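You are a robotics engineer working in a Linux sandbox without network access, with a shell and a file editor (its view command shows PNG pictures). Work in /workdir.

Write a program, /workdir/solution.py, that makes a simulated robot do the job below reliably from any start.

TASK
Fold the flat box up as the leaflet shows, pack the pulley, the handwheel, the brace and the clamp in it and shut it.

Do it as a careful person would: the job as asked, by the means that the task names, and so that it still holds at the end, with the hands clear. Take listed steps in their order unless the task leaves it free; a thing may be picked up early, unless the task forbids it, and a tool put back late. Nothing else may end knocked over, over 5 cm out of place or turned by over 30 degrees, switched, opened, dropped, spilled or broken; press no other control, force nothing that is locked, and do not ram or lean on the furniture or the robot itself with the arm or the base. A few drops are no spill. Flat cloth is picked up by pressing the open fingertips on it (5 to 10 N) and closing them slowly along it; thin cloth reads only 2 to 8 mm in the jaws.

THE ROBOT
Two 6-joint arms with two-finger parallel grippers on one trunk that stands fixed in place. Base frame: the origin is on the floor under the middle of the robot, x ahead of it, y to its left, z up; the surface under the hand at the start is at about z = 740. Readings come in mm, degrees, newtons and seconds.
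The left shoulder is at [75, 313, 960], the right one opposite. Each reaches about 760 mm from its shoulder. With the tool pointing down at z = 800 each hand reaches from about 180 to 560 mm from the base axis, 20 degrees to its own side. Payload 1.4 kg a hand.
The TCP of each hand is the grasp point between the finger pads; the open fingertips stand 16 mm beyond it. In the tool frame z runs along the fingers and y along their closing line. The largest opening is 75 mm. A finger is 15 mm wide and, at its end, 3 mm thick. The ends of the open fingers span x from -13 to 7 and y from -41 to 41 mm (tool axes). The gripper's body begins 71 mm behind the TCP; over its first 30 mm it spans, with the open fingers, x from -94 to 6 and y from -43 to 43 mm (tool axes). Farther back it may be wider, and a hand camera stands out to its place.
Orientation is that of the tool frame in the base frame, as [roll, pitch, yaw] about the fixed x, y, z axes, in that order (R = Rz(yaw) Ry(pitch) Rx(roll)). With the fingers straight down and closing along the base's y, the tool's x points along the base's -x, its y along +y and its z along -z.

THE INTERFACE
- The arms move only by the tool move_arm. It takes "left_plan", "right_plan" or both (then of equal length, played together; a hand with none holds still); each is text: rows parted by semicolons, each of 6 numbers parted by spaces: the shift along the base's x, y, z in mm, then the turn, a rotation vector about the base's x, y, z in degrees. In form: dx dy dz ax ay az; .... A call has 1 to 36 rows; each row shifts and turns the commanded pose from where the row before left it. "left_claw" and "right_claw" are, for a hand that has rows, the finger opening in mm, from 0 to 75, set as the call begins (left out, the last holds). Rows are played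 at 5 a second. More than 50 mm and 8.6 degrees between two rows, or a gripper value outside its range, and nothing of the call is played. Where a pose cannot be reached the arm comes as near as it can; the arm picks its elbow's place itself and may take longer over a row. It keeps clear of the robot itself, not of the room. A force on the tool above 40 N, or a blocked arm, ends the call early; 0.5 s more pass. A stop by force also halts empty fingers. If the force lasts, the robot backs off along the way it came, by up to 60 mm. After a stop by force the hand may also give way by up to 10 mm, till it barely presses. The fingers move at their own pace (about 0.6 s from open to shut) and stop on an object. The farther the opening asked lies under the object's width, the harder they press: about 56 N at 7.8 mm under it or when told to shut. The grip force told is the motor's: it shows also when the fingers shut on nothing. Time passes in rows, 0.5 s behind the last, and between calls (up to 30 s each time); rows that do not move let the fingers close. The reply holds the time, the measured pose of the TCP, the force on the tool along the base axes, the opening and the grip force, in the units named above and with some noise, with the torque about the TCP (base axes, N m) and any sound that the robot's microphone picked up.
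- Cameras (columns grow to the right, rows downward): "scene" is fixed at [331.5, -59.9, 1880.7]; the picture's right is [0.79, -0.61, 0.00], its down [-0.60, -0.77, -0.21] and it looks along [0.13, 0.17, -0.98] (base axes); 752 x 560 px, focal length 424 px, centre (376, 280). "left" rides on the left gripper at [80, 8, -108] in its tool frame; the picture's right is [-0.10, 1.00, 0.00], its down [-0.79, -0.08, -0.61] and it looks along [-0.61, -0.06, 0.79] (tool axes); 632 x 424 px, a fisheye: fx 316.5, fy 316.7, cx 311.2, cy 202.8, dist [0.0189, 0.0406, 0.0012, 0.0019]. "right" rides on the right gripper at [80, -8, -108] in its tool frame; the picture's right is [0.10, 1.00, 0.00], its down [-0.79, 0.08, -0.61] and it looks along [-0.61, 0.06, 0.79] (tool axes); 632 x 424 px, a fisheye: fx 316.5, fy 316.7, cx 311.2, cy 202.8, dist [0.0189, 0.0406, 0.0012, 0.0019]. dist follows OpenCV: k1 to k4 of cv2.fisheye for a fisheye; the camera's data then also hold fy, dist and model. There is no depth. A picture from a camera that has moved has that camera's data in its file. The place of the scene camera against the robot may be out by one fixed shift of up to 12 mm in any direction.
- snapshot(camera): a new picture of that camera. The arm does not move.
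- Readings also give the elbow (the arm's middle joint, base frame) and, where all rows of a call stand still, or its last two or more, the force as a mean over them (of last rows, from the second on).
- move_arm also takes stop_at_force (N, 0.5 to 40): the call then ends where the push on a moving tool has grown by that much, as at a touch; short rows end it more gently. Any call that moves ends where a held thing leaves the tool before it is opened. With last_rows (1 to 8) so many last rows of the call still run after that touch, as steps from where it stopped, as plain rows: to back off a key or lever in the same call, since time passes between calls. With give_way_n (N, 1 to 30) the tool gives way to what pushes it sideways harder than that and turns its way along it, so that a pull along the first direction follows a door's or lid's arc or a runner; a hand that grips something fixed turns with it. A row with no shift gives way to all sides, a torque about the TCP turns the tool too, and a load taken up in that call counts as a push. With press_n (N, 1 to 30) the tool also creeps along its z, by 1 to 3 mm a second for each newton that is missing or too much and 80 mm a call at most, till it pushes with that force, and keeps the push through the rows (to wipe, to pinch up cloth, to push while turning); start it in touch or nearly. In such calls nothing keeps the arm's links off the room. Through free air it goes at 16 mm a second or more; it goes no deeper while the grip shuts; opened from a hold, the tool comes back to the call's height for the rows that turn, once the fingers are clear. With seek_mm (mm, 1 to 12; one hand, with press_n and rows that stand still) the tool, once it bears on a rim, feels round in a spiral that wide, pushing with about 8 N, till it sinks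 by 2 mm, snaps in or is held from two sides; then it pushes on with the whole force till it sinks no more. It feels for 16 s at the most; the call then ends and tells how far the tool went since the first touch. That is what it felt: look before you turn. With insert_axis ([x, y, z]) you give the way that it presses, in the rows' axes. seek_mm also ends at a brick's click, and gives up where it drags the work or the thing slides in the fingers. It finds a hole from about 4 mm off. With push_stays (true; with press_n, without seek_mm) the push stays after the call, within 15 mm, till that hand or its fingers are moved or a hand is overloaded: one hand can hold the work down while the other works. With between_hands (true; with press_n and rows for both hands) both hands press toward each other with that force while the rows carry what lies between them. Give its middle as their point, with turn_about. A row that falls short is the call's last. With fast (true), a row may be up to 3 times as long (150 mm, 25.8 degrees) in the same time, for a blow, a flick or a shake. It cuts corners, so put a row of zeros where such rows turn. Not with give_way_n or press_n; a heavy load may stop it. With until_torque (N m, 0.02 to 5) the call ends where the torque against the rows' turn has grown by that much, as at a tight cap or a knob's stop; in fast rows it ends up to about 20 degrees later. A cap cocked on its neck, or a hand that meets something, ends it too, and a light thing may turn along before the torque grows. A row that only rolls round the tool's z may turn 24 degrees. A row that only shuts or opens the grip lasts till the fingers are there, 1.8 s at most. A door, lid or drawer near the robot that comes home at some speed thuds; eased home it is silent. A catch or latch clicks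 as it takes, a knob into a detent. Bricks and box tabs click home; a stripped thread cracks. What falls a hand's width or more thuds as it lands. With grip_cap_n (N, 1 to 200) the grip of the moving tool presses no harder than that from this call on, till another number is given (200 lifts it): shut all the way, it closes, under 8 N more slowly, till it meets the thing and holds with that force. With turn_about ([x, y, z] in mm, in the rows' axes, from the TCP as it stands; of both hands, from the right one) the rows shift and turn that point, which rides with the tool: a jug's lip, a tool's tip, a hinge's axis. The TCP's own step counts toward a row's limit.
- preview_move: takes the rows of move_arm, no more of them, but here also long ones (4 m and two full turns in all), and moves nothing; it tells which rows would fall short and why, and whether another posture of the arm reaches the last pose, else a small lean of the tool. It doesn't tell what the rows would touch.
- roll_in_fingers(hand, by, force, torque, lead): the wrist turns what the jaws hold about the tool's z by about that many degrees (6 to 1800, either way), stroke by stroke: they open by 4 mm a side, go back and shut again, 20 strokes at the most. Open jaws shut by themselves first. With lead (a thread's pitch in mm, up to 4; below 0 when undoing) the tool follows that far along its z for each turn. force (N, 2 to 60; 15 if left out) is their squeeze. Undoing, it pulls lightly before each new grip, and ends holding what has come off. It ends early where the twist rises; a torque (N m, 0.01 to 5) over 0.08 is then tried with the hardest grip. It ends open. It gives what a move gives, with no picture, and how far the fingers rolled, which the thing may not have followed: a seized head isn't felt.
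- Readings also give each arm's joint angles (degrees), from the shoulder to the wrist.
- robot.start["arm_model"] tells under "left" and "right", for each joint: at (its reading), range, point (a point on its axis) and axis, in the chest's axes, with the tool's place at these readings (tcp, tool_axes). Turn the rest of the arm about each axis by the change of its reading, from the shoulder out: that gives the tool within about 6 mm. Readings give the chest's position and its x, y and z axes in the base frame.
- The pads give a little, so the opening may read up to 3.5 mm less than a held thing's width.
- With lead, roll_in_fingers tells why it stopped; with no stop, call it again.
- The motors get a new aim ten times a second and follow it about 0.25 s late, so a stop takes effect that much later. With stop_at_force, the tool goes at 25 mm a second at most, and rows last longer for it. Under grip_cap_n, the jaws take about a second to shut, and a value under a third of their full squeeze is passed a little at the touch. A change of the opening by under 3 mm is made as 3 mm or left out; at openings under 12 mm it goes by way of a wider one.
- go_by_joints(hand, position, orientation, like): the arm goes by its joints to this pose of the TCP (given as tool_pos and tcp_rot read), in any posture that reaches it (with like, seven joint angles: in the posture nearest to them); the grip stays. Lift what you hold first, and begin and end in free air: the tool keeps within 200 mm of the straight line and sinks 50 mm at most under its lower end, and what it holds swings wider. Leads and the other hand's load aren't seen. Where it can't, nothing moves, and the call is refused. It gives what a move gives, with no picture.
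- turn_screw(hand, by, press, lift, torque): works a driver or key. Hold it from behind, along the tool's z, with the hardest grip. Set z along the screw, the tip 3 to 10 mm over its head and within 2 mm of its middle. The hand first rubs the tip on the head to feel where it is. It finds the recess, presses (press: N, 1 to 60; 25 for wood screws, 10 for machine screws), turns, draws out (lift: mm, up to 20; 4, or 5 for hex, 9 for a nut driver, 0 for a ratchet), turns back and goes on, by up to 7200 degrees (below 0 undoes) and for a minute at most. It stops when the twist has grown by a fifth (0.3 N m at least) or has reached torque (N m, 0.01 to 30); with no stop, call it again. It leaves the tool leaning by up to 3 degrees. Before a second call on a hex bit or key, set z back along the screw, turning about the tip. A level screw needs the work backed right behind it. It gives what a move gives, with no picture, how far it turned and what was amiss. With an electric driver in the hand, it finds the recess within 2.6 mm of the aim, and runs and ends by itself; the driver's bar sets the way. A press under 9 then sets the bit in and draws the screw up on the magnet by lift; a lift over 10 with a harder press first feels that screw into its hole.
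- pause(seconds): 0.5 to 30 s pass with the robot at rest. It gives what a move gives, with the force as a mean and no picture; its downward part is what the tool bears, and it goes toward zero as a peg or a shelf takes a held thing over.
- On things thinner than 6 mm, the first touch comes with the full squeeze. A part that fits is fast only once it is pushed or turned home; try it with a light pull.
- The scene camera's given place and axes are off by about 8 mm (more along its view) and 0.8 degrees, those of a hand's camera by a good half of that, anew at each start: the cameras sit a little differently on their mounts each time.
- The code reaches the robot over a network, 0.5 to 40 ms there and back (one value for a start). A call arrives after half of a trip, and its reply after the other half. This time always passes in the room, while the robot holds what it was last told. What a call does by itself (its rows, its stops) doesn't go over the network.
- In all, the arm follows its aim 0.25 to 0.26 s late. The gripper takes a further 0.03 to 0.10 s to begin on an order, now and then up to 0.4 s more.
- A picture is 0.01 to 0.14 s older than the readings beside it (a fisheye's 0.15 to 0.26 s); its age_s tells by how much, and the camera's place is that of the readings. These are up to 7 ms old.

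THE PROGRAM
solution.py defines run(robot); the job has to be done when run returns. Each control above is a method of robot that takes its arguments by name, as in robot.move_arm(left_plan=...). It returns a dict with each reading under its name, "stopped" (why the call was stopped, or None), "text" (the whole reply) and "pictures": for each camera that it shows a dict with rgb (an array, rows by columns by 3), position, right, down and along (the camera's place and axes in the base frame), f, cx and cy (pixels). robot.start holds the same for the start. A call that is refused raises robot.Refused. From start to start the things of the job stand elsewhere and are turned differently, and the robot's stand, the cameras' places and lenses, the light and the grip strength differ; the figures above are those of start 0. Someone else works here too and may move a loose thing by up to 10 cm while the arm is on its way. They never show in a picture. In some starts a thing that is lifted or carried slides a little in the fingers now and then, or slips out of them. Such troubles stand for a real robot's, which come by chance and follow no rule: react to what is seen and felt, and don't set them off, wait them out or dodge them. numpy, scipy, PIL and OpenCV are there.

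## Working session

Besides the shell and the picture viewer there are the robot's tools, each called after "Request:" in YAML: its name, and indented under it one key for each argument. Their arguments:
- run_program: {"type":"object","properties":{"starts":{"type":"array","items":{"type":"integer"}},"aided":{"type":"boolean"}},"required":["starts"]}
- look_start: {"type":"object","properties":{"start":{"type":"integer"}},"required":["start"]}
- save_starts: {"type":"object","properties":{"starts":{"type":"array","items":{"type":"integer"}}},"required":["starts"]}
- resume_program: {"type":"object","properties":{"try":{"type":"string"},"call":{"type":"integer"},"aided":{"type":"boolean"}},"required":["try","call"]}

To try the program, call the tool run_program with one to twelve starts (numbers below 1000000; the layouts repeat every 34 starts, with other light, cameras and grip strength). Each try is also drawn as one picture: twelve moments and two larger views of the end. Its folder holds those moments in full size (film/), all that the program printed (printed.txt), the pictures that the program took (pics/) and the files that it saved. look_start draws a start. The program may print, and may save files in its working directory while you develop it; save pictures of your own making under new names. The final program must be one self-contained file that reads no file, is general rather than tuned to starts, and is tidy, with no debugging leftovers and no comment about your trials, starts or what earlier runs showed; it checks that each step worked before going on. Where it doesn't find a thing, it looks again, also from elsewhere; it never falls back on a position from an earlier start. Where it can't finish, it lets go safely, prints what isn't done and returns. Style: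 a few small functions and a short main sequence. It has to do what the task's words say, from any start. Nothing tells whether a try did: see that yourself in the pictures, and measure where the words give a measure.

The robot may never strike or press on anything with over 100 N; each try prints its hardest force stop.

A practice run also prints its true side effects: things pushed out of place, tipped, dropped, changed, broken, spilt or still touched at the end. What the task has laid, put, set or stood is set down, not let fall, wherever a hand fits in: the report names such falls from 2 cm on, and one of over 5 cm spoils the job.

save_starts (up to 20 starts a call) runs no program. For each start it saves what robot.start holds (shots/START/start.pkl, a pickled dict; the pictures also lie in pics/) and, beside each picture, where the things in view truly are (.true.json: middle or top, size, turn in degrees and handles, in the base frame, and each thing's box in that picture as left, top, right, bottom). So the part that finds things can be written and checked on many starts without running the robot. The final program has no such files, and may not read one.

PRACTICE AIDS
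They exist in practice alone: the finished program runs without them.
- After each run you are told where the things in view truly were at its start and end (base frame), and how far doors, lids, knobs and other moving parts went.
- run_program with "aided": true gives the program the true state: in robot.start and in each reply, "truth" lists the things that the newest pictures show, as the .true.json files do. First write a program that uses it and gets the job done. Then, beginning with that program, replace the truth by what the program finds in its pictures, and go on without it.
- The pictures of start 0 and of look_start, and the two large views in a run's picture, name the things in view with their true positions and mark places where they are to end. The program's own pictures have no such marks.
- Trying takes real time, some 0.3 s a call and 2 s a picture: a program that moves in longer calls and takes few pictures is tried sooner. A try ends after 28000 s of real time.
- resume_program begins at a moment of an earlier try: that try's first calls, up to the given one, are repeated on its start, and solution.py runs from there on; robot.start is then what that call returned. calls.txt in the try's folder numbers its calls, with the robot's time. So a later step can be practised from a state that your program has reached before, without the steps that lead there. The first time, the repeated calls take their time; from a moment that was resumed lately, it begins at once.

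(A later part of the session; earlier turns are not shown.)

```bash
cd /workdir; cat src/f_survey.py src/g_crease.py
```

```text
# ---------------------------------------------------------------- finding things and sliding the blank

MIDDLE = np.array([0, 70.0, 0])  # of the flat blank
PRESS, PULL = 7, 6  # the fingertips' push onto the card, and along it


def find_box(job):
    """Finds the box anew with the scene camera, and failing that with the right hand's."""
    for place in (None, (300, -150), (300, -350), (300, 50)):
        if place:
            job.fly('right', (np.array([*place, 950.0]), upright(0)), 75)
        pic = job.picture('right' if place else 'scene')
        job.belief.search([pic], range(0, 360, 3))
        if job.belief.match(pic, {}):
            return pic
    raise Failed('the box is not to be seen')


def calibrate(job, hand, target):
    """Shows a hand's camera the box from several sides, which tells the errors of arm and camera."""
    pics = []
    for turn, lean in ((0, 0), (-65, -18), (65, 18)):
        way = job.heading(hand, target)
        job.hover(hand, job.view(hand, target, (way + turn, way + turn / 2), 150, lean), 75)
        pics.append(job.picture(hand))
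        job.belief.fit_fingertips(pics[-1], job.width(hand))
        need(job.belief.fit(pics[-1]) > AGREES, 'the box is not as expected')
        trace_look(job, hand)  # dev
    return pics


def find_parts(job):
    """Finds the four parts with the scene camera, and where they are hidden from it with the left hand's."""
    for place in (None, (300, 250), (300, 50), (420, 150)):
        if place:
            job.fly('left', (np.array([*place, 950.0]), upright(0)), 75)
        parts = parts_in(job.belief, job.picture('left' if place else 'scene'))
        if parts:
            return parts
    raise Failed('the parts are not to be seen')


def map_room(job, pics):
    """Adds what these pictures show to the map of how far each place is from the nearest thing."""
    clutter = clutter_in(job.belief, pics, job.parts)
    room = cv2.distanceTransform(1 - clutter, cv2.DIST_L2, 5) - cv2.distanceTransform(clutter, cv2.DIST_L2, 5)
    job.room = np.minimum(job.room, 4 * room)
    cv2.imwrite('map.png', np.maximum(job.belief.from_above(pics[0], pics[0].data['rgb'])[..., ::-1], (job.room < 0)[..., None] * np.uint8([255, 0, 0]))[::-1, ::-1])  # dev


def survey(job):
    job.home('right')
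    job.home('left')
    pics = [find_box(job)]
    job.edge = front_edge(job.belief, pics[0])
    pics += calibrate(job, 'right', MIDDLE[:2])
    job.home('right')
    job.parts = find_parts(job)
    map_room(job, pics)
    trace(job, 'edge', job.edge, 'parts', np.mean(list(job.parts.values()), 0))  # dev


def calibrate_left(job):
    job.home('right')
    calibrate(job, 'left', (0, -80))


def footprint(job, extra=()):
    """Points of the box that lie low, and extra ones, in the box frame."""
    points = (job.box.rims()[0][::3] - job.box.centre) @ job.box.R
    return np.array([*points[points[:, 2] < 25, :2], *extra])


def placed(poses, points):
    """Where points of the box lie, as x + iy, for poses (x, y, yaw) of it."""
    return poses[..., :1] + 1j * poses[..., 1:2] + np.exp(1j * np.radians(poses[..., 2:])) * (points @ [1, 1j])


def crowding(job, poses, points, gap=12):
    """For poses of the box, how much nearer than a gap these points of it come to what else is there."""
    spots = placed(poses, points)
    room = map_coordinates(job.room, [spots.real / 4, (spots.imag + 800) / 4], order=1, mode='nearest')
    return (np.maximum(gap - room, 0) ** 2).sum(-1)


class Place(NamedTuple):
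    """Where the box is wanted, so that both arms reach what they work on."""
    x: float
    y: float
    yaw: float
    inset: float  # how far inside the table's edge it has to be
    extra: tuple = ()  # more points of the box frame that need room
    veer: float = 0.0  # how its yaw goes with y


def free_pose(job, place):
    """The free pose that is nearest to a wanted place."""
    least_x = job.edge + place.inset
    x = max(place.x, least_x)
    poses = np.array([(at, place.y + aside, place.yaw + place.veer * aside)
                      for at in np.arange(max(x - 80, least_x), x + 41, 5) for aside in range(-240, 121, 8)])
    off = (poses[:, 0] - x) ** 2 + (poses[:, 1] - place.y) ** 2 / 4
    return poses[(5 * crowding(job, poses, footprint(job, place.extra)) + off).argmin()]


def room_to_turn(job, goal):
    """The shift that gives the blank room to turn about its middle on its way to a goal."""
    here, points = job.belief.x[PLACE], footprint(job)
    turns = np.array([[*((rot(Z, here[2]) - rot(Z, here[2] + angle)) @ MIDDLE)[:2], angle]
                      for angle in np.linspace(0, wrap(goal[2] - here[2]), 12)])
    least_x = max(job.edge + 40, 248) + min(1.1 * abs(turns[-1, 2]), 70)

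    def cost(shift):
        poses = here + [*shift, 0] + turns
        x, y = job.box(*MIDDLE)[:2] + shift
        unfit = max(least_x - x, np.hypot(x - 60, y - 300) - 655, np.hypot(x - 60, y + 300) - 510, 0)
        rest = np.array([*(goal - poses[-1])[:2], 0])
        way = np.r_[np.linspace(here, poses[0], 5)[1:-1], poses, np.linspace(poses[-1], poses[-1] + rest, 4)[1:]]
        return (2 * crowding(job, way, points, 40).mean() + 3 * unfit ** 2
                + np.abs(shift).sum() + 200 * any(shift) + np.abs(rest).sum() / 2)
    return min(product(range(-240, 121, 20), range(-200, 241, 40)), key=cost)


def stroke(job, ways, claw):
    """Presses the card down with the fingertips and draws it along a way, with one hand or both."""
    for hand, way in ways.items():
        (job.approach if hand == 'right' else job.hover)(hand, way[0].by(35 * Z), claw)
    poses = {}
    for hand, way in ways.items():
        job.move(hand, [way[0].by(5 * Z)])
        steps = np.diff([touch.point for touch in way], axis=0)
        pulls = PULL * steps / np.linalg.norm(steps, axis=1, keepdims=True)
        touches = [way[0]] * 5 + [touch.pushing(*pull) for touch, pull in zip(way, [pulls[0], *pulls])] + [way[-1]]
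        poses[hand] = [job.command(hand, touch.by(5 * Z)) for touch in touches]
    job.play(poses, 8, 8, 0, press_n=PRESS, insert_axis=[0, 0, -1])
    trace(job, job.now['text'][:400].replace('\n', ' | ') if job.now['stopped'] else '')  # dev
    job.aim.update({hand: job.reading(hand) for hand in ways})
    job.play({hand: [(job.aim[hand][0] + 60 * Z, job.aim[hand][1])] for hand in ways}, 12, 8, 0)


def spin(job, turn):
    """Turns the blank about its middle, with the fingertips of the hands on either side of that."""
    def way(hand, lean):
        half = np.sign(turn) * min(0.55 * abs(turn) + 3.5, 33)  # the fingertips slip and give a little
        arc = np.linspace(-half, half, 6) + 88 - job.box.yaw
        spots = [MIDDLE + 3 * Z + 122 * SIDE[hand] * rot(Z, angle) @ X for angle in arc]
        return [Touch(spot, rot(Z, job.heading(hand, spot[:2])) @ rot(Y, -lean) @ DOWN) for spot in spots]
    job.home('right')
    stroke(job, {hand: way(*job.choose(hand, product([hand], (10, 0, 20, -12, 30, -24, 43)), way, 10)) for hand in SIDE}, 0)
    job.home('left')
    job.home('right')
    find_box(job)


def drag(job, shift):
    """Shifts the blank, with both fingertips of the right hand on its floor; gives a picture of it."""
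    shift = job.box.R.T @ [*shift, 0]

    def way(spot, lean, angle, flip):
        touch = Plane(spot, (rot(Z, 90 + angle) @ shift)[:2] / np.linalg.norm(shift), flip, lean)(0, 3, 0)
        return [touch.by(k * shift) for k in (0, 0.5, 1)]
    spots = (0, 35), (-55, 35), (55, 35), (0, -40), (0, 180)
    options = product(spots, (0, 15, -15, 28, -28), (0, 30, -30, 60, -60), (1, -1))
    best = job.choose('right', options, lambda *option: [t.by(z * Z) for t in way(*option) for z in (0, 110)], 12)
    stroke(job, {'right': way(*best)}, 66)
    job.belief.x[PLACE] += job.box.R @ shift
    job.belief.loosen(PLACE, [8, 8, 4])
    job.hover('right', job.view('right', (0, 40), range(0, 360, 45)))
    return job.look('right')


def pull_clear(job):
    """Draws the blank straight away from anything that touches it."""
    here, points = job.belief.x[PLACE], footprint(job)

    def cost(shift):
        short = max(job.edge + 60, 280) - job.box(0, 35, 0)[0] - shift[0]
        return crowding(job, np.linspace(here, here + shift, 8), points, 50).mean() + 200 * max(short, 0)
    if crowding(job, here, points, 6):
        pic = drag(job, min((rot(Z, angle) @ X * 120 for angle in range(0, 360, 10)), key=cost)[:2])
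        job.home('right')
        map_room(job, [job.picture('scene'), pic])


def slide(job, goal):
    """Slides the flat blank on the table to a pose."""
    job.home('left')
    for _ in range(16):
        miss = goal - job.belief.x[PLACE]
        trace(job, 'slide', job.belief.x[PLACE], job.box(*MIDDLE)[:2], goal, job.robot.place())  # dev
        if abs(wrap(miss[2])) > 6:
            shift = room_to_turn(job, goal)
            if any(shift):
                drag(job, shift)
            else:
                spin(job, wrap(miss[2]))
        elif abs(miss[0]) > 12 or abs(miss[1]) > 20:
            drag(job, miss[:2])
        else:
            return
    raise Failed('the blank does not slide into place')


# ---------------------------------------------------------------- the side walls

WALL = 48.2  # from a side's hinge to its edge


def pin(job, x, y, force, width=75):
    """Presses the card down with both left fingertips, as near to a spot as they reach; gives the touch."""
    def pressed(nearer, heading):
        R = rot(Z, heading) @ rot(X, 43) @ upright(90)
        return [Touch((x, y - nearer, 3.5), R, (0, -force / 7, -force)), Touch((x, y - nearer, 45) - 20 * R[:, 2], R)]
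    touch, above = pressed(*job.choose('left', product(range(0, 121, 20), (0, 12, 24)), pressed))
    job.approach('left', above, width)
    job.move('left', [touch.pushing(0, 0, 0), touch])
    need(job.push('left')[2] < -0.4 * force, 'the hand does not hold the card down')
    return touch


def unpin(job, touch):
    job.move('left', [touch.pushing(0, 0, 0), Touch(touch.point - 40 * touch.R[:, 2] + 50 * Z, touch.R)], step=15)
    job.home('left')


def bite(job, at, steepest):
    """Prises the edge of a flat panel up with one finger while the other holds the card down; tells whether it did."""
    def pinned(pitch, width):
        return at(inner, level, pitch, -width / 2, (-7, -18))

    def let_go():
        job.move('right', [at(inner, 3, 0, -33, (0, -6)), at(inner, 3, 0, -37.5), at(inner + 2, 22, -4, -37.5)], 75, step=8)
    gap, pitch = 3.5, -4
    for _ in range(4):
        outer, inner = WALL + gap, WALL + gap - 75
        job.move('right', [at(outer, 15, pitch, 37.5), at(outer, 4, pitch, 37.5), at(outer, 0, pitch, 37.5, (0, -2))]
                 + [at(inner, 5.5, pitch, -37.5, (0, -force), 15.5) for force in (9, 16)], step=6)
        before = at.tip(job, 'right', 37.5)[0]
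        level = 5.5 - np.clip((23 + job.push('right')[2]) / 4, -4, 2.5)
        job.move('right', [at(inner, level, pitch, -width / 2, (-1, -16), width / 2 - 26) for width in np.linspace(75, 68, 9)],
                 55, cap=10)
        if job.grip('right') > 4:
            break
        stuck = before - at.tip(job, 'right', job.width('right') / 2)[0] < 8
        pitch, gap = (pitch + 1.2, gap - 1) if stuck else (pitch - 1, gap + 2)
        let_go()
    else:
        return False
    inner, held = at.tip(job, 'right', -job.width('right') / 2)[0] + 1, 0
    for goal, squeeze in ((4, 7), (10, 10), (14, 6), (20, 9))[:4 if steepest > 14 else 3]:
        width = job.width('right')
        job.move('right', [pinned(pitch + (goal - pitch) * k, width - k) for k in (0.25, 0.5, 0.75, 1)], width - squeeze, cap=15)
        pitch, level = goal, level - np.clip((21 + job.push('right')[2]) / 5, -2, 2)
        held += job.grip('right') > 3
    let_go()
    return held >= 2


def on_panel(at, angle, outward, push):
    """The touch of the outer finger on the back of a panel that stands at this angle."""
    c, s = np.cos(np.radians(angle)), np.sin(np.radians(angle))
    pitch = np.interp(angle, [45, 90, 120], [-outward, -min(outward, 5), 0])
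    force = push * np.interp(angle, [120, 170], [-1, -0.2]), push * np.interp(angle, [105, 170], [0, -1])
    if angle < 90:
        deep = min(np.interp(angle, [45, 90], [11, 0.31 * WALL]), WALL * s - 1)
        return at(WALL * c + 1.5 + deep * np.tan(np.radians(pitch)), 1.5 + WALL * s - deep, pitch, 30, force)
    return at(0.69 * WALL * c + 1.5 * s, 1.5 + 0.69 * WALL * s - 1.5 * c, pitch, 30, force)


def felt_angle(job, at):
    """The angle of the panel that the outer finger pushes."""
    x, z = at.tip(job, 'right', job.width('right') / 2)
    if x > 0:
        return np.degrees(np.arccos(min((x - 1.5) / WALL, 1)))
    return np.degrees(np.arctan2(z - 1.5, x) - 3 / np.hypot(x, z))


def push_over(job, at, outward, angle, top=138):
    """Pushes a panel whose edge is off the table up and over to the top angle; gives the angle that it will keep."""
    push = 8
    beside = on_panel(at, angle, outward, 0)
    job.move('right', [at(WALL + 10, 20, -outward, 30), beside.by(7 * at.way), beside], 60, step=8)
    job.move('right', [on_panel(at, angle, outward, push)], step=5)
    for _ in range(12):
        goal = min(angle + 28, top)
        angles = np.linspace(angle, goal, 4)[1:]
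        job.move('right', [on_panel(at, a, outward, push) for a in angles], step=4, turn=4, hold=1)
        angle = felt_angle(job, at)
        trace(job, 'push', round(goal), round(push, 1), 'felt', round(angle), 'g', job.grip('right'), job.robot.changes(), job.robot.place())  # dev
        if angle > top - 4 or job.grip('right') < 0.5:
            break
        push = np.clip(push + np.clip((goal - angle) / 9, -4, 2), 4.5, 14)
    held = job.grip('right') > 0.5
    if held:
        job.wait(10)
    back = [on_panel(at, a, outward, 0) for a in np.linspace(angle, 0.5 * angle, 5)]
    job.move('right', back + [back[-1].by(60 * Z)], step=12)
    return 0.64 * (angle - 10) if held else 12


def measure_fold(job, name, hinge, way):
    """Looks at a panel from inside the box, which shows steep angles, and if it is low from above its hinge."""
    along = np.degrees(np.arctan2(way[1], way[0])) + np.array([90, -90])
    job.belief.loosen(PLACE, [3, 3, 2])
    for inside, claw in ((115, 0), (10, 75)):
        job.hover('right', job.view('right', hinge - inside * way, along), claw)
        job.look('right', {name: range(0, 125, 5)})
        if job.box.fold[name] > 65:
            return


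def fold_side(job, name):
    """Folds a flat side so far over that it springs back to nearly upright."""
    way = np.array(PANELS[name][2])
    hinge = 96.5 * way + [0, 45]

    def reach(outward, steepest, lean, flip):
        at = Plane(hinge, way, flip, lean)
        return [at(WALL - 71, 3, steepest, -30, (-7, -18)), at(WALL, 25, -outward, 30, (-8, 0)), at(-25, 15, 0, 30)]
    options = product((12, 8, 4, 0), (20, 14), -way[0] * np.array([18, 10, 0, -10]), (1, -1))
    outward, steepest, lean, flip = job.choose('right', options, reach, 4)
    at = Plane(hinge, way, flip, lean)
    for _ in range(4):
        angle = job.box.fold[name]
        if angle >= 76:
            return
        job.home('right')
        held = pin(job, -38 * way[0], -60, 22)
        job.approach('right', at(WALL + 10, 25 + angle / 2, -8, 37.5), 75)
        at.origin[2] += job.feel('right', at(WALL - 66, 4.2, 5, -37.5))
        trace(job, 'level', at.origin[2].round(1))  # dev
        job.move('right', [at(WALL + 10, 18, -4, 37.5)])
        if angle > 28 or all(bite(job, at, steepest) for _ in range(2)):
            job.belief.expect({name: push_over(job, at, outward, max(angle, 12))}, 8)
        unpin(job, held)
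        measure_fold(job, name, hinge, way)
        trace(job, name, round(job.box.fold[name]), 'truly', job.robot.folds().get(name))  # dev
    need(job.box.fold[name] >= 70, f'the {name} does not stay up')
```

```bash
cd /workdir; cat src/h_walls.py src/i_lid.py
```

```text
# ---------------------------------------------------------------- ears and the double front wall

FRONT = Plane((0, 0), (0, 1), -1, 0)  # the left hand's plane, its camera toward the robot


def bend(job, name, at, top, rest, early=0):
    """Takes a panel by its faces and swings it to the top angle, from which it springs back to the rest angle.

    at(angle, back) is the right hand's touch on the panel, drawn back by so much.
    """
    angle = max(job.box.fold[name], 0)
    job.move('right', [at(angle)], step=14)
    job.move('right', [at(max(angle, early))], 0, hold=3)
    done = 1 < job.width('right') < 5
    if done:
        done = job.move('right', [at(a) for a in np.linspace(max(angle, early), top, 17)[1:]], hold=1)
        trace(job, name, 'top', job.robot.changes(), job.robot.place())  # dev
        job.wait(10)
        done, angle = done and 1 < job.width('right') < 5, rest
        job.move('right', [at(a) for a in np.linspace(top, rest, 8)[1:]])
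    job.move('right', [at(angle), at(angle), at(angle, 56)], 30, step=15)
    need(done, f'the {name} has not followed the fingers')
    job.belief.expect({name: rest - 2}, 4)
    job.belief.loosen(PLACE, [3, 3, 1])


def fold_ear(job, name):
    """Swings an ear inward about its upright hinge while the left hand holds the blank down."""
    side, point, (_, half), _ = PANELS[name]
    end = np.sign(point[0])

    def swing(lean, early, heading):
        T = rot(-end * Y, job.box.fold[side] - 88)

        def at(angle, back=0):
            reach = [0.1 * end * back, 0, 29 + back] + 42 * half * rot(Z, end * half * angle) @ Y
            return Touch([96.5 * end, 81 * half, 1.5] + T @ reach,
                         T @ rot(Z, end * half * max(angle, early)) @ rot(end * X, lean) @ upright(heading))
        return at
    options = sorted(product((0, 10, -10, 20, -20), (0, 15, 30), (90, -90)), key=lambda o: abs(o[0]) / 20 + o[1] / 30)
    lean, early, heading = job.choose('right', options, lambda *o: [swing(*o)(0, 52), *map(swing(*o), range(0, 153, 38))], 4)
    job.home('right')
    held = pin(job, *((-60 * end, -165) if half < 0 else (0, -100)), 12, 50)
    at = swing(lean, early, heading)
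    job.approach('right', at(job.box.fold[name], 52), 60)
    bend(job, name, at, *((154, 94) if half > 0 else (146, 85)), early)
    unpin(job, held)
    job.belief.loosen(ANGLES[FOLDS.index(side)], 2)


# the planes in which each hand may take a wall by its faces: the near side wall, and the double front wall
HOLDS = {'right': [((96.5, 50), (1, 0), 1, lean) for lean in (-30, -20, -10, 0)],
         'left': [((x, -80.7), (0, -1), 1, lean) for lean, x in product((0, -12, -24, -34), (0, 25, 50))]}


def hold_wall(job, hand, goal=None):
    """Takes a wall by its faces, so that the hand could also bring the box to a goal; gives the touch."""
    def held(*plane):
        touches = [Plane(*plane)(x, z, 0) for x, z in ((10, 80), (10, 18), (0, 18))]
        return touches + [job.riding(touch, goal) for touch in touches if goal is not None]
    above, beside, touch = held(*job.choose(hand, HOLDS[hand], held))[:3]
    job.approach(hand, above, 56)
    job.move(hand, [beside, touch], step=14)
    job.move(hand, [touch], 0, hold=3)
    need(abs(job.width(hand) - (3 if hand == 'right' else 10)) < (2 if hand == 'right' else 4), 'the wall is not in the fingers')
    return touch


def let_wall_go(job, hand, touch):
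    job.move(hand, [touch])
    job.move(hand, [touch, touch, touch.by(70 * Z)], 40, step=14)


def carry(job, hand, goal):
    """Lifts the box a little by a wall and sets it down at a pose."""
    job.home(OTHER[hand])
    touch, here = hold_wall(job, hand, goal), job.belief.x[PLACE]
    miss = np.r_[(goal - here)[:2], wrap(goal[2] - here[2])]
    job.move(hand, [job.riding(touch.by(15 * Z), here + k * miss) for k in np.linspace(0, 1, 7)], step=12, turn=4, hold=1)
    job.belief.x[PLACE] += miss
    let_wall_go(job, hand, touch)
    job.home(hand)
    job.belief.loosen(PLACE, [5, 5, 3])
    job.look('scene')


def sweep_up(job, hand, wall, raised, under, top):
    """Slips shut fingers under a flat panel while the other hand raises the box, and sweeps the panel up to an angle.

    under(angle, out) is the fingers' touch under the panel, so far out toward its edge.
    """
    holder, outside = OTHER[hand], under(0, 45)
    job.approach(hand, outside.by(60 * Z), 0)
    job.move(hand, [outside.by(20 * Z)], step=14, other=[raised])
    job.move(hand, [outside, under(0)], step=12)
    job.move(hand, [under(4), under(8)], other=[wall, wall.pushing(0, 0, -14)])
    trace(job, 'under', job.robot.changes(), job.robot.place())  # dev
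    job.move(hand, [under(angle) for angle in np.linspace(8, top, 13)[1:]], step=14, hold=1)
    trace(job, 'sweep', job.robot.changes(), job.robot.place())  # dev
    job.wait(10)
    job.move(hand, [*(under(k * top) for k in (0.85, 0.7, 0.55, 0.4)), under(0.3 * top, 35)], step=14)
    let_wall_go(job, holder, wall)
    job.home(holder)
    job.belief.loosen(PLACE, [4, 4, 1.5])


def raise_front(job):
    """Sweeps the front panel upright, so that it stays half way up."""
    def under(angle, out=0):
        c, s = np.cos(np.radians(angle)), np.sin(np.radians(angle))
        return FRONT(-84 - (80 + out) * c, max((80 + out) * s - 3 * c, 0) + 8 * c * c, 55 - angle / 15, 0, (2 * s, 2 * s * c))
    if job.box.fold['front'] < 35:
        wall = hold_wall(job, 'right')
        sweep_up(job, 'left', wall, wall.by(42 * Z), under, 95)
        job.hover('left', job.view('left', (0, -90), (0, 180, 30, 150)))
        job.belief.loosen(ANGLES[[FOLDS.index('rim'), FOLDS.index('inner')]], 3)
        job.look('left', {'front': range(0, 95, 5)})
        job.home('left')
    need(job.box.fold['front'] > 35, 'the front wall does not stay up')


def on_inner(at, wall, angle, along, pitch, width, push, inward=0):
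    """The touch of the inner finger on the inner wall, along from the top of the front wall, at these angles of both."""
    wall, angle = np.radians([wall, angle])
    normal = np.array([np.sin(angle), np.cos(angle)])
    y, z = [-84 - 48.5 * np.cos(wall) - along * np.cos(angle), 3 + 48.5 * np.sin(wall) + along * np.sin(angle)] - 3 * normal
    return at(y, z, pitch, width / 2, push * normal + [inward, 0])


ROLL = [[(65, 70, 36, 48, 30, 1)],
        [(70, 75, 36, 46, 46, 1)] * 2,
        [(72, 77, 36, 45, 62, 1)] * 2,
        [(90, 95, 42, 45, 62, 4), (90, 120, 41, 42, 62, 6), (88, 145, 39, 38, 62, 6)],
        [(82, 160, 38, 34, 62, 6), (78, 177, 37, 28, 52, 6)],
        [(78, 200, 36, 18, 42, 7, 2)],
        [(80, 225, 35, 10, 33, 7, 5)]]


def seat_tabs(job, at, heard):
    """Squeezes the inner wall against the outer one, and strokes it down with less and less squeeze till its tabs click."""
    job.move('left', [at(-52, 10, 0, 18)], 36, step=8)
    job.move('left', [at(-60, 10, 0, 13), at(-66, 12, -4, 10), at(-76, 17, -8, 5)], 0, step=8, hold=3)
    if 6 < job.width('left') < 14:
        job.move('left', [at(-76, 22, 0, 5)], 0, cap=14, hold=3)
        for squeeze, z in ((14, 18), (10, 15), (7, 12), (4, 9)):
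            if job.clicks == heard:
                job.move('left', [at(-76, z, 0, 5, (0, -squeeze))], 0, cap=squeeze, step=2, hold=3)
    job.move('left', [at(-61, 12, 0, 20)], 40, hold=3)


def press_rim(job):
    """Presses on the top of the double wall with the back of a finger."""
    touch = FRONT(-38, 36, 48)
    job.hover('left', touch.by(45 * Z), 0, 80)
    job.move('left', [touch, touch.pushing(0, 0, -20)], step=8, hold=2)
    trace(job, 'rim', job.push('left'), job.clicks, job.robot.changes(), job.robot.place())  # dev
    job.move('left', [touch, touch.by(45 * Z)])


def roll_front(job):
    """Rolls the inner wall over the ears and down into the box, and presses it till its tabs click."""
    wall, angle, heard = hold_wall(job, 'right'), job.box.fold['front'], job.clicks
    at = job.plane('left', lambda at: [at(-76, 17, -8, 5), at(-52, 10, 0, 18), at(-61, 80, 0, 20)])
    first = on_inner(at, angle, angle, 36, 50, 30, 0)
    job.approach('left', first.by([0, -45, 5]), 30)
    job.move('left', [first.by([0, -30, -6]), first])
    for stage in ROLL:
        job.move('left', [on_inner(at, *place) for place in stage], stage[-1][4], step=8)
        trace(job, 'roll', job.robot.changes(), job.robot.place())  # dev
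    job.move('left', [at(-66, 21, 3, 11, (2, -4))], 22, step=8)
    for _ in range(6):
        seat_tabs(job, at, heard)
        job.move('left', [at(-61, 80, 0, 20)], step=20)
        press_rim(job)
        if job.clicks > heard:
            break
        job.move('left', [at(-61, 80, 0, 20), at(-61, 12, 0, 20)], 40, step=14)
    let_wall_go(job, 'right', wall)
    job.home('right')
    need(job.clicks > heard, 'the tabs of the front wall have not clicked')
    job.belief.expect({'front': 90, 'rim': 90, 'inner': 90, 'near front ear': 90, 'far front ear': 90, 'near side': 89, 'far side': 89}, 1.5)
    job.hover('left', job.view('left', (0, -60), (0, 180, 30, 150)))
    job.belief.loosen(PLACE, [4, 4, 1.5])
    job.look('left')


# ---------------------------------------------------------------- back wall and lid

def lid_point(back, lid, along):
    """y and z of the point of the lid that lies along from its hinge, with back wall and lid at these angles."""
    a, b = np.radians([back, back + lid])
    return np.array([84 + 48 * np.cos(a) + along * np.cos(b), 1.5 + 48 * np.sin(a) + along * np.sin(b)])


def look_at_lid(job):
    """Looks at back wall and lid from the side; gives how far the lid is from lying shut."""
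    job.belief.loosen(PLACE, [3, 3, 1])
    job.hover('right', job.view('right', (30, 110), (180, 210, 150, 240), 240), 75)
    job.look('right', {'back': range(0, 95, 5), 'lid': range(-5, 100, 5)})
    return 180 - job.box.fold['back'] - job.box.fold['lid']


def raise_lid(job):
    """Sweeps the lid up with the back wall, so far that both stay well off the table."""
    def sweep(at):
        def under(angle, out=0):
            y, z = lid_point(min(0.84 * angle, 90), max(0.16 * angle, angle - 90), 173 + out)
            return at(y, z + max(7 - angle, 0), -52)
        return under
    if job.box.fold['back'] < 30:
        at = job.plane('right', lambda at: [sweep(at)(0, 45), *map(sweep(at), (0, 50, 120))])
        job.home('right')
        wall, tip = hold_wall(job, 'left'), rot(X, 10)
        sweep_up(job, 'right', wall, Touch(wall.point + [0, -3, 2], tip @ wall.R), sweep(at), 120)
        job.belief.expect({'back': 42, 'lid': 10}, 6)
        look_at_lid(job)
    need(job.box.fold['back'] > 30, 'the back wall does not stay up')


def astride(job, name, folds, point, way, camera):
    """The touch with a panel between the fingers at these folds; point and the tool's axes are given on the flat blank."""
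    origin, R = Box([0, 0, 0, *{**job.box.fold, **folds}.values()]).frames[name]
    return Touch(origin + R @ point - TABLE * Z, R @ np.c_[camera, np.cross(way, camera), way])


def bend_on_lid(job, name, swing, options, top, rest):
    """Bends a panel of the raised lid, in the best of some ways, while the left hand holds the box."""
    job.home('right')
    wall = hold_wall(job, 'left')
    look_at_lid(job)
    at = swing(*job.choose('right', options, lambda *o: [swing(*o)(0, 52), swing(*o)(rest, 35), *map(swing(*o), np.linspace(0, top, 6))]))
    job.hover('right', at(job.box.fold[name], 52), 60)
    bend(job, name, at, top, rest)
    let_wall_go(job, 'left', wall)


def fold_wing(job, name):
    """Swings a wing inward, taken from the lid's upper end; where the arm needs it, the lid is raised meanwhile."""
    end = np.sign(PANELS[name][1][0])

    def swing(tilt, rise):
        def at(angle, back=0):
            folds = {name: angle, 'back': job.box.fold['back'] + rise * min(angle / 93, 1)}
            return astride(job, name, folds, [119.5 * end, 253 + back, 0], -R @ Y, -end * R @ X)
        R = rot(Z, -end * tilt)
        return at
    bend_on_lid(job, name, swing, product((30, 20, 45, 10, 0), (0, 20, 40)), 155, 93)


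def fold_flap(job):
    """Bends the flap part way in, and lowers the lid a little for the last of it."""
    def swing(tilt, flip):
        def at(angle, back=0):
            folds = {'flap': angle, 'back': job.box.fold['back'] - max(angle - 58, 0) / 2.5}
            return astride(job, 'flap', folds, [0, 304 + back, 0], -R @ Y, flip * R @ X)
        R = rot(Z, tilt)
        return at
    bend_on_lid(job, 'flap', swing, product((0, 15, -15, 30, -30), (1, -1)), 100, 58)
    job.home('right')


def behind_lid(at, back, lid, along, pitch=50, force=(0, 0)):
    """The touch of the upper of the open fingers on the lid's outside."""
    slope = np.radians(back + lid)
    y, z = lid_point(back, lid, along) + 4 * np.array([np.sin(slope), -np.cos(slope)])
    return at(y, z - 1, -pitch, -37.5, force)


def bracing(at, push):
    """The touch with the lower finger high on the back wall, where the upper one keeps the lid two thirds down."""
    return at(87, 40, -37, 37.5, (-push, -1))


def on_corner(at, lid, flap, push=0):
    """The touch of the half open left fingers astride the lid's front edge, one tip on the lid and one on the flap."""
    c, s = np.cos(np.radians(90 + lid + flap)), np.sin(np.radians(90 + lid + flap))
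    y, z = lid_point(90, lid, 158) + [25 * c + 1.5 * s, 25 * s - 1.5 * c]
    pitch = np.degrees(np.arcsin(25 / 32 * np.sin(np.radians(flap)))) + lid - 90
    return at(y, z, max(pitch, 8), -16, (push, -1))


def on_lid(at, lid, pitch, push):
    """The touch of the farther of the half open left fingers on the lid."""
    y, z = lid_point(90, lid, 131)
    return at(y, z + 1, pitch, 16, (0, -push))


def lower_lid(job):
    """Pushes the back wall upright and the lid well down while the left fingers stop the box; gives the right hand's plane."""
    back, lid = job.box.fold['back'], job.box.fold['lid']
    stages = [(back, lid, 135, 50), (50, 5, 120, 50), (60, 10, 105, 50), (75, 12, 90, 50), (85, 15, 80, 50),
              (90, 22, 75, 50), (90, 35, 72, 46), (90, 48, 69, 41)]

    def way(at):
        return [behind_lid(at, max(a, back), max(b, lid), along, pitch) for a, b, along, pitch in stages] + [bracing(at, 0)]
    at = job.plane('right', lambda at: [way(at)[0].by([0, 60, 10]), *way(at)[::2]])
    stop = FRONT(-86, 36, 50)
    job.approach('left', stop.by([0, -45, 40]), 0)
    job.move('left', [stop.by(-12 * Y), stop])
    job.hover('right', way(at)[0].by([0, 70, 0]), 75)
    job.move('right', way(at), step=8, hold=1)
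    trace(job, 'low', job.robot.changes(), job.robot.place())  # dev
    job.move('left', [stop.by(-50 * Y)])
    job.belief.expect({'back': 88, 'lid': 58, 'near back ear': 90, 'far back ear': 90}, 4)
    job.belief.loosen(PLACE, [2, 5, 1.5])
    job.belief.loosen(ANGLES[FOLDS.index('flap')], 5)
    return at


def tuck_in(job):
    """Lowers the lid, bends its flap inward with a left finger, tucks it in and presses the lid home."""
    behind = lower_lid(job)
    job.hover('left', FRONT(-135, 135, 35), 32)
    job.look('left')
    job.move('right', [bracing(behind, 1)], hold=1)
    trace(job, 'brace', job.robot.changes(), job.robot.place())  # dev
    at = job.plane('left', lambda at: [on_corner(at, 70, 120, 7), on_lid(at, 81, -5, 2), on_lid(at, 91, -8, 6)])
    corners = [on_corner(at, lid, job.box.fold['flap']) for lid in (50, 57, 64, 70)]
    job.move('left', [corners[0].by([0, -35, 10]), *corners], step=8, hold=1)
    trace(job, 'take', job.robot.changes(), job.robot.place())  # dev
    for flap, push in ((78, 2), (100, 5), (120, 7)):
        job.move('left', [on_corner(at, 70, flap, push)], step=5, hold=1, other=[bracing(behind, push)])
        trace(job, 'die', job.robot.changes(), job.robot.place())  # dev
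    job.move('left', [on_corner(at, 75, 115, 7), on_corner(at, 79.5, 108, 5)], step=4, hold=1)
    need(job.push('left')[2] > -12, 'the flap does not go in')
    trace(job, 'tuck', job.robot.changes(), job.robot.place())  # dev
    job.move('left', [on_lid(at, 80, 25, 2), on_lid(at, 80, 10, 2), on_lid(at, 81, -5, 2)], step=6, hold=1)
    trace(job, 'out', job.robot.changes(), job.robot.place())  # dev
    job.move('left', [on_lid(at, 91, -8, 6)], step=4, hold=1)
    trace(job, 'home', job.robot.changes(), job.robot.place())  # dev
    job.wait(10)
    job.move('right', [bracing(behind, 0).by(shift) for shift in ([0, 8, 5], [0, 50, 70])], step=12)
    job.move('left', [on_lid(at, 88, -8, 0), on_lid(at, 88, 0, 0).by([0, -30, 60])], step=8)
    job.belief.expect({'back': 88, 'lid': 92, 'flap': 88, 'near wing': 90, 'far wing': 90}, 3)


def press_lid(job):
    """Presses on the front of a lid that is tucked in."""
    touch = FRONT(-55, 51, 30)
    job.home('right')
    job.hover('left', touch.by(50 * Z), 0)
    job.move('left', [touch, touch.pushing(0, 0, -8)], step=6, hold=8)
    job.move('left', [touch, touch.by(50 * Z)])


def shut(job):
    """Shuts the lid, and sees that it stays shut."""
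    for rounds_left in (2, 1, 0):
        job.home('left')
        gape = look_at_lid(job)
        trace(job, 'gape', round(gape, 1), job.robot.folds().get('back', 0) + job.robot.folds().get('lid', 0))  # dev
        if gape < 1.5 or not rounds_left:
            break
        (press_lid if gape < 12 else tuck_in)(job)
    need(gape < 5, 'the lid does not stay shut')
```

```bash
cd /workdir; cat src/j_pack.py src/k_main.py; cat dev/tail.py dev/all.py dev/mk.sh; ls dev
```

```text
# ---------------------------------------------------------------- packing

# a part seen from above, as a test on points x + iy around its middle
SHAPES = {
    'pulley': lambda z: abs(z) < 21,
    'handwheel': lambda z: abs(z) < 19.5 + 2.5 * np.cos(6 * np.angle(z)),
    'brace': lambda z: (np.maximum(abs(z.real), abs(z.imag)) < 20) & (z.real + z.imag < 7),
    'clamp': lambda z: (abs(z) < 13) | (abs(z.real) < 23) & (abs(z.imag) < 3.5),
    'on edge': lambda z: (abs(z.real) < 21) & (abs(z.imag) < 10),
}
# where a part may be taken: the point between the fingers, their closing direction, its tolerance, the width
GRIPS = {
    'pulley': [((0, 0, 0), angle, 7, 42) for angle in range(0, 180, 15)],
    'handwheel': [((0, 0, 0), angle, 12, 40) for angle in (30, 90, 150)],
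    'brace': [((0, -15, 0), 0, 10, 40), ((-15, 0, 0), 90, 10, 40)],
    'clamp': [((0, 0, 0), 90, 30, 26), ((0, 0, 0), 0, 4, 46)],
    'on edge': [((0, 0, 0), 90, 20, 18)],
}
BEDS = {'pulley': (-42, 29), 'handwheel': (42, 29), 'brace': (44, -25), 'clamp': (-42, -25)}


class Sighting(NamedTuple):
    score: float
    shape: str
    middle: tuple
    turn: float


def sighting(job, part):
    """What the left hand's camera shows of a part near where it was last seen."""
    pic, near, grid = job.picture('left'), job.parts[part], np.arange(-80, 81.0)
    z, colour = grid[:, None] + 1j * grid, coloured_like(pic, part)
    layers = [np.dstack([near[0] + z.real, near[1] + z.imag, np.full(z.shape, TABLE + h)]) for h in (5, 21)]
    seen = np.minimum(*(pic.read(colour, job.belief.project(pic, layer)) for layer in layers))

    def match(name, turn):
        shape = SHAPES[name](z[50:-50, 50:-50] * np.exp(-1j * np.radians(turn))).astype(np.float32)
        _, score, _, (j, i) = cv2.minMaxLoc(cv2.matchTemplate(seen, 2 * shape - 1, cv2.TM_CCORR))
        return Sighting(score / shape.sum() - 0.15 * (name != part), name, (near[0] + i - 50, near[1] + j - 50), turn)
    best = max(match(name, turn) for name in (part, 'on edge') for turn in range(0, 360, 3))
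    trace(job, part, np.round(best.score, 2), best.shape, np.round(best.middle), best.turn, job.robot.T.get(part, {}).get('centre'))  # dev
    if best.score < 0.3:
        return None
    job.parts[part] = best.middle
    return best


def find_part(job, part):
    """Looks at a part where it was last seen; if it is not there, seeks it from above and from other places."""
    for place in (None, 'scene', (300, 250), (300, 0), (420, 150), (420, -50)):
        if place:
            if place == 'scene':
                job.home('left')
            else:
                job.fly('left', (np.array([*place, 980.0]), upright(0)), 75, 220)
            spots = spots_of(job.belief, job.picture('scene' if place == 'scene' else 'left'), part)
            if not spots:
                continue
            job.parts[part] = min(spots, key=lambda spot: np.linalg.norm(spot - job.parts[part]))
        spot = job.spot(job.parts[part])[:2]
        job.hover('left', job.view('left', spot, job.heading('left', spot) + np.array([0, -30, 30])), 75)
        seen = sighting(job, part)
        if seen:
            return seen
    raise Failed(f'the {part} is not to be seen')


def plan_grip(job, part, seen):
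    """The touches that take a part and set it level on its bed in the box, and its width between the fingers."""
    here, turn = job.spot(seen.middle), seen.turn - job.box.yaw
    others = np.array([job.spot(place) for name, place in job.parts.items() if name != part])

    def touches(point, angle, width, tilt, heading):
        lies, laid, R = rot(Z, turn), rot(Z, heading - angle), upright(angle) @ rot(Y, -tilt)
        return [Touch(here + lies @ point + (8 + tilt / 12) * Z, lies @ R),
                Touch([*BEDS[part], 9 + tilt / 12] + laid @ point / 2, laid @ R)]
    options = []
    for (point, along, tolerance, width), off, flip in product(GRIPS[seen.shape], (0, 0.5, -0.5, 1, -1), (90, -90)):
        angle = along + off * tolerance + flip
        twist = abs(wrap(turn + angle - job.heading('left', here[:2])))
        fingers = [here + rot(Z, turn) @ (point + rot(Z, angle) @ Y * k * (width / 2 + 12)) for k in (1, -1)]
        crowded = sum(np.maximum(34 - np.linalg.norm(others - finger, axis=1), 0).sum() for finger in fingers)
        cost = 15 * abs(off) + twist / 5 + 100 / tolerance + 10 * crowded
        options += [(cost + 1.5 * tilt + heading / 2, (point, angle, width, tilt, heading))
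                    for tilt, heading in product((0, 10, 20, 30, 40), (90, 110)) if twist < 115]
    best = job.choose('left', [option for _, option in sorted(options)],
                      lambda *option: [touch.by(z * Z) for touch in touches(*option) for z in (0, 65)], 5)
    return *touches(*best), best[2]


def packed(job, part):
    x, y, _ = job.spot(job.parts[part])
    return abs(x) < 80 and -62 < y < 68


def take_part(job, part, seen):
    """Grips a part that may be moved meanwhile; gives the touches at which it is taken and to be laid."""
    for _ in range(4):
        before = seen.middle
        job.hover('left', plan_grip(job, part, seen)[0].by(55 * Z), 75, 75)
        seen = sighting(job, part)
        need(seen, f'the {part} has gone')
        if np.hypot(*np.subtract(seen.middle, before)) < 8:
            break
    take, lay, width = plan_grip(job, part, seen)
    job.move('left', [take.by(55 * Z), take.by(20 * Z), take], width + 22, step=12, hold=1)
    job.move('left', [take], 0, hold=3)
    if abs(job.width('left') - width) > 8:
        job.move('left', [take, take, take.by(55 * Z)], 75)
        raise Failed(f'the {part} is not in the fingers')
    return take, lay


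def set_down(job, touch):
    job.move('left', [touch.by(60 * Z), touch.by(15 * Z), touch], hold=1)
    trace(job, 'laid', job.width('left'), job.push('left'))  # dev
    job.move('left', [touch], job.width('left') + 12, hold=3)
    job.move('left', [touch.by(75 * Z)], step=15)


def pack(job, part):
    """Takes a part from wherever it lies and sets it down in the box, unless it is seen to lie there."""
    for _ in range(3):
        seen = find_part(job, part)
        if packed(job, part):
            return
        take, lay = take_part(job, part, seen)
        job.move('left', [take.by(55 * Z)], step=12)
        try:
            job.hover('left', lay.by(60 * Z), height=80)
        except Failed:
            job.hover('left', take.by(60 * Z), height=80)
            set_down(job, take)
            raise
        need(job.width('left') > 10, f'the {part} has slipped out of the fingers')
        with suppress(Failed):
            job.look('left')
        job.parts[part] = job.box(*BEDS[part], 0)[:2]
        set_down(job, lay)
    raise Failed(f'the {part} does not get into the box')


def check_packing(job):
    for part in PARTS:
        pack(job, part)


# ---------------------------------------------------------------- the job

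FIRST = Place(345, -200, 180, 60)
INSIDE = Place(410, -200, 180, 178)
EARS = Place(365, -220, 180, 100, tuple((x, -235) for x in (-40, 0, 40, 90)))
LEFT = Place(360, -80, 180, 100, ((-40, 440), (40, 440)))
TURNED = Place(455, -80, 131, 110, veer=0.125)
STEPS = [(None, survey), (None, pull_clear), (FIRST, calibrate_left),
         (FIRST, fold_side, 'far side'), (INSIDE, fold_side, 'near side'),
         *((EARS, fold_ear, f'{end} {half} ear') for half in ('front', 'back') for end in ('far', 'near')),
         (EARS, raise_front), (LEFT, roll_front), (LEFT, raise_lid),
         (TURNED, fold_wing, 'far wing'), (TURNED, fold_wing, 'near wing'), (LEFT, fold_flap), (LEFT, press_rim),
         *((LEFT, pack, part) for part in PARTS), (LEFT, check_packing), (LEFT, shut)]


def bring(job, place):
    """Brings the box to a place unless it is there."""
    if place not in job.places:
        job.places[place] = free_pose(job, place)
    for _ in range(4):
        miss = job.places[place] - job.belief.x[PLACE]
        if abs(miss[0]) < 14 and abs(miss[1]) < 30 and abs(wrap(miss[2])) < 8:
            return
        if job.box.fold['near side'] > 65:
            carry(job, 'left' if job.box.fold['inner'] > 80 else 'right', job.places[place])
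        else:
            slide(job, job.places[place])
    raise Failed('the box does not get to its place')


def withdraw(job):
    """Lets go of what the hands hold or press, and takes them clear of the box."""
    for hand in ('right', 'left'):
        p, R = job.reading(hand)
        if p[2] < TABLE + 150:
            grip = {hand + '_claw': min(job.width(hand) + 20, 75), 'grip_cap_n': 200}
            job.play({hand: [(p, R)] * 3 + [(p - 45 * R[:, 2] + 25 * Z, R)]}, 12, 8, 0, **grip)
    for hand in SIDE:
        with suppress(Failed):
            job.home(hand, 240)
    for hand in SIDE:
        job.home(hand, 240)


def attempt(job, place, step, *what):
    """Does a step; after a mishap it clears the hands, finds the box anew and tries again."""
    trouble = None
    for _ in range(5):
        try:
            if trouble:
                withdraw(job)
                find_box(job)
            if place:
                bring(job, place)
            return step(job, *what)
        except (Failed, job.robot.Refused) as mishap:
            trouble = mishap
            print(f'{title(step, *what)}: {trouble}')
            trace(job, 'MISHAP', title(step, *what), trouble, job.robot.changes(), job.robot.place())  # dev
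    raise Failed(trouble)


def title(step, *what):
    return ' '.join([step.__name__.replace('_', ' '), *what])


def run(robot):
    job, todo = Job(robot), list(STEPS)
    try:
        while todo:
            attempt(job, *todo[0])
            todo.pop(0)
    except Failed:
        print('Not done:', ', '.join(title(*step[1:]) for step in todo))
    try:
        withdraw(job)
    except (Failed, robot.Refused) as trouble:
        print('The hands are not clear:', trouble)


# ================= development harness
import pickle, time
np.set_printoptions(precision=1, suppress=True, linewidth=200)
_LOG = open('log.txt', 'w'); _V = open('moves.txt', 'w')
TRUE = {'front': 'front wall', 'rim': 'wall top', 'inner': 'inner wall', 'back': 'back wall', 'lid': 'lid', 'flap': 'lid flap', 'near side': 'right side', 'far side': 'left side',
        'near wing': 'right lid wing', 'far wing': 'left lid wing', 'near front ear': 'right front ear', 'far front ear': 'left front ear', 'near back ear': 'right back ear', 'far back ear': 'left back ear'}
class Spy:
    def __init__(s, robot): s.r = robot; s.start = robot.start; s.n = 0; s.T = {}; s.shown = {}; s.log = []; s.take(robot.start); s.Refused = robot.Refused
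    def take(s, rep):
        new = {t['name']: t for t in rep.get('truth', [])}; s.T.update(new); s.t = rep.get('time_s', getattr(s, 't', 0))
        if 'flat box' in new: s.new = new
    def __getattr__(s, name):
        if name.startswith('_') or name == 'new': raise AttributeError(name)
        def call(**k):
            rep = getattr(s.r, name)(**k); s.n += 1; s.take(rep); return rep
        return call
    def folds(s): return {k: s.T['flat box ' + v]['now'] for k, v in TRUE.items() if 'flat box ' + v in s.T}
    def place(s):
        if not hasattr(s, 'new'): return np.zeros(3)
        b = s.new['flat box']; c = complex(*b['centre'][:2]); M = {'right side': 96.5, 'left side': -96.5, 'front wall': -84j, 'back wall': 84j}
        P = np.array([(v, complex(*s.new['flat box ' + n]['pivot'][:2])) for n, v in M.items() if 'flat box ' + n in s.new] + [(0, c)])
        if len(P) < 4: return np.array([c.real, c.imag, b['yaw']])
        m = P.mean(0); e = np.sum((P[:, 1] - m[1]) * np.conj(P[:, 0] - m[0])); e /= abs(e); c = m[1] - e * m[0]
        return np.array([c.real, c.imag, np.degrees(np.angle(e))])
    def changes(s):
        ch = {k: round(v) for k, v in s.folds().items() if abs(v - s.shown.get(k, 0)) > 1.5}; s.shown.update(ch); return ch or ''
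def trace(job, *a):
    for f in (_LOG, _V): print(job.robot.n, *a, file=f, flush=True)
def trace_move(job, ways):
    import sys
    f = sys._getframe(2)
    while f.f_code.co_name in ('move', 'fly', 'hover', 'home', 'play', 'approach'): f = f.f_back
    extra = [l.strip()[:110] for l in job.now['text'].split('\n') if 'reach' in l or 'heard' in l]; ch = job.robot.changes()
    for h in ways:
        q, qa = ik(h, *job.reading(h))[0], ik(h, *job.aim[h])[0]
        job.robot.log.append((job.robot.n, f.f_code.co_name, h, q, qa, job.now[h + '_contact_force'], job.tip(h)))
        print(job.robot.n, f.f_code.co_name, h[0], job.tip(h).round().astype(int), 'F', job.push(h).round().astype(int), 'w', job.width(h), 'g', round(job.grip(h)), (job.now['stopped'] or '')[:70], extra or '', ch, file=_V, flush=True)
    if job.now['stopped'] or any('reach' in e for e in extra): print(job.robot.n, f.f_code.co_name, 'STOP', (job.now['stopped'] or '')[:70], extra or '', file=_LOG, flush=True)
def trace_look(job, what):
    e = job.belief.x[:3] - job.robot.place(); e[2] = wrap(e[2]); F = job.robot.folds()
    print(job.robot.n, 'look', what, job.belief.x[:3], 'err', e, {k: (round(v), round(F[k])) for k, v in job.box.fold.items() if k in F and abs(v - F[k]) > 3} or '', file=_V, flush=True)
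def checkpoint(job, name):
    spy = job.robot
    pickle.dump(({**{k: v for k, v in job.__dict__.items() if k not in ('robot', 'now', 'belief')}, 'places': {tuple(k): v for k, v in job.places.items()}}, {k: v for k, v in job.now.items() if k != 'pictures'}, {k: v for k, v in job.belief.__dict__.items() if k != 'made'}, spy.n, spy.T, spy.shown), open('cp_%s.pkl' % name.replace(' ', '_'), 'wb'))
    pickle.dump(spy.log, open('log.pkl', 'wb'))
    trace(job, '== %s t=%.0f' % (name, spy.t), spy.place(), {k: round(v) for k, v in spy.folds().items() if abs(v) > 3})
def begin(robot, run=None, name=None):
    spy = Spy(robot)
    if run is None: return Job(spy)
    job = Job.__new__(Job); d, now, b, spy.n, T, spy.shown = pickle.load(open('/workdir/runs/%s/cp_%s.pkl' % (run, name.replace(' ', '_')), 'rb'))
    job.__dict__.update(d); job.robot, job.now, job.belief = spy, now, Belief(); job.belief.__dict__.update(b); spy.T = {**T, **spy.T}
    return job
def trace_choice(job, hand, best):
    import sys
    name = sys._getframe(2).f_code.co_name
    if name not in ('view', 'drag') or best[0] < 5: print(job.robot.n, 'choose', name, hand[0], [v if isinstance(v, str) else np.round(v).astype(int).tolist() for v in best[1]], round(best[0]), file=_V, flush=True)
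def guarded(job, *steps):
    try:
        for name, step in steps: step(); checkpoint(job, name)
    except Failed as e: trace(job, 'FAILED', e); checkpoint(job, 'failed')
def go(job, after=None, until=None):
    names = [title(*s[1:]) for s in STEPS]; todo = STEPS[names.index(after) + 1 if after else 0:names.index(until) + 1 if until else None]
    job.__dict__.setdefault('places', {})
    try:
        for s in todo: attempt(job, *s); checkpoint(job, title(*s[1:]))
        trace(job, 'ALL DONE')
    except Failed as e: trace(job, 'FAILED', e); checkpoint(job, 'failed')
    except Exception:
        import traceback; trace(job, 'CRASH', traceback.format_exc())
    try: withdraw(job)
    except Failed as e: trace(job, 'HANDS NOT CLEAR', e)
def run(robot):
    go(begin(robot))
cd /workdir; cat src/*.py dev/tail.py "$@" > solution.py; python3 -m py_compile solution.py
V.pkl
V2.pkl
all.py
armfit.py
armfit2.py
bites.py
bundle.py
common.py
e1.py
e10.py
e11.py
e12.py
e13.py
e14.py
e15.py
e2.py
e20.py
e21.py
e22.py
e23.py
e24.py
e25.py
e26.py
e27.py
e28.py
e29.py
e3.py
e30.py
e31.py
e32.py
e33.py
e34.py
e35.py
e36.py
e37.py
e4.py
e5.py
e6.py
e7.py
e8.py
e9.py
f1.py
f2.py
f3.py
f4.py
f5.py
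f6.py
f7.py
f8.py
fing.py
fit0.py
fr.py
g1.py
g2.py
g3.py
grid.py
kin.py
l.sh
last.sh
lib0.py
lib1.py
lib2.py
lib3.py
lib4.py
m1.py
m2.py
maps.py
mk.sh
montage.py
off.py
old_crease.py
old_crease3.py
old_sweep.py
places.py
prim.py
src_ctx11
src_r100
src_r104
stops.py
sum.py
t.py
tail.py
top.py
tops.py
v1.py
v2.py
v3.py
v4.py
w1.py
w2.py
w3.py
w4.py
w5.py
w6.py
w7.py
```

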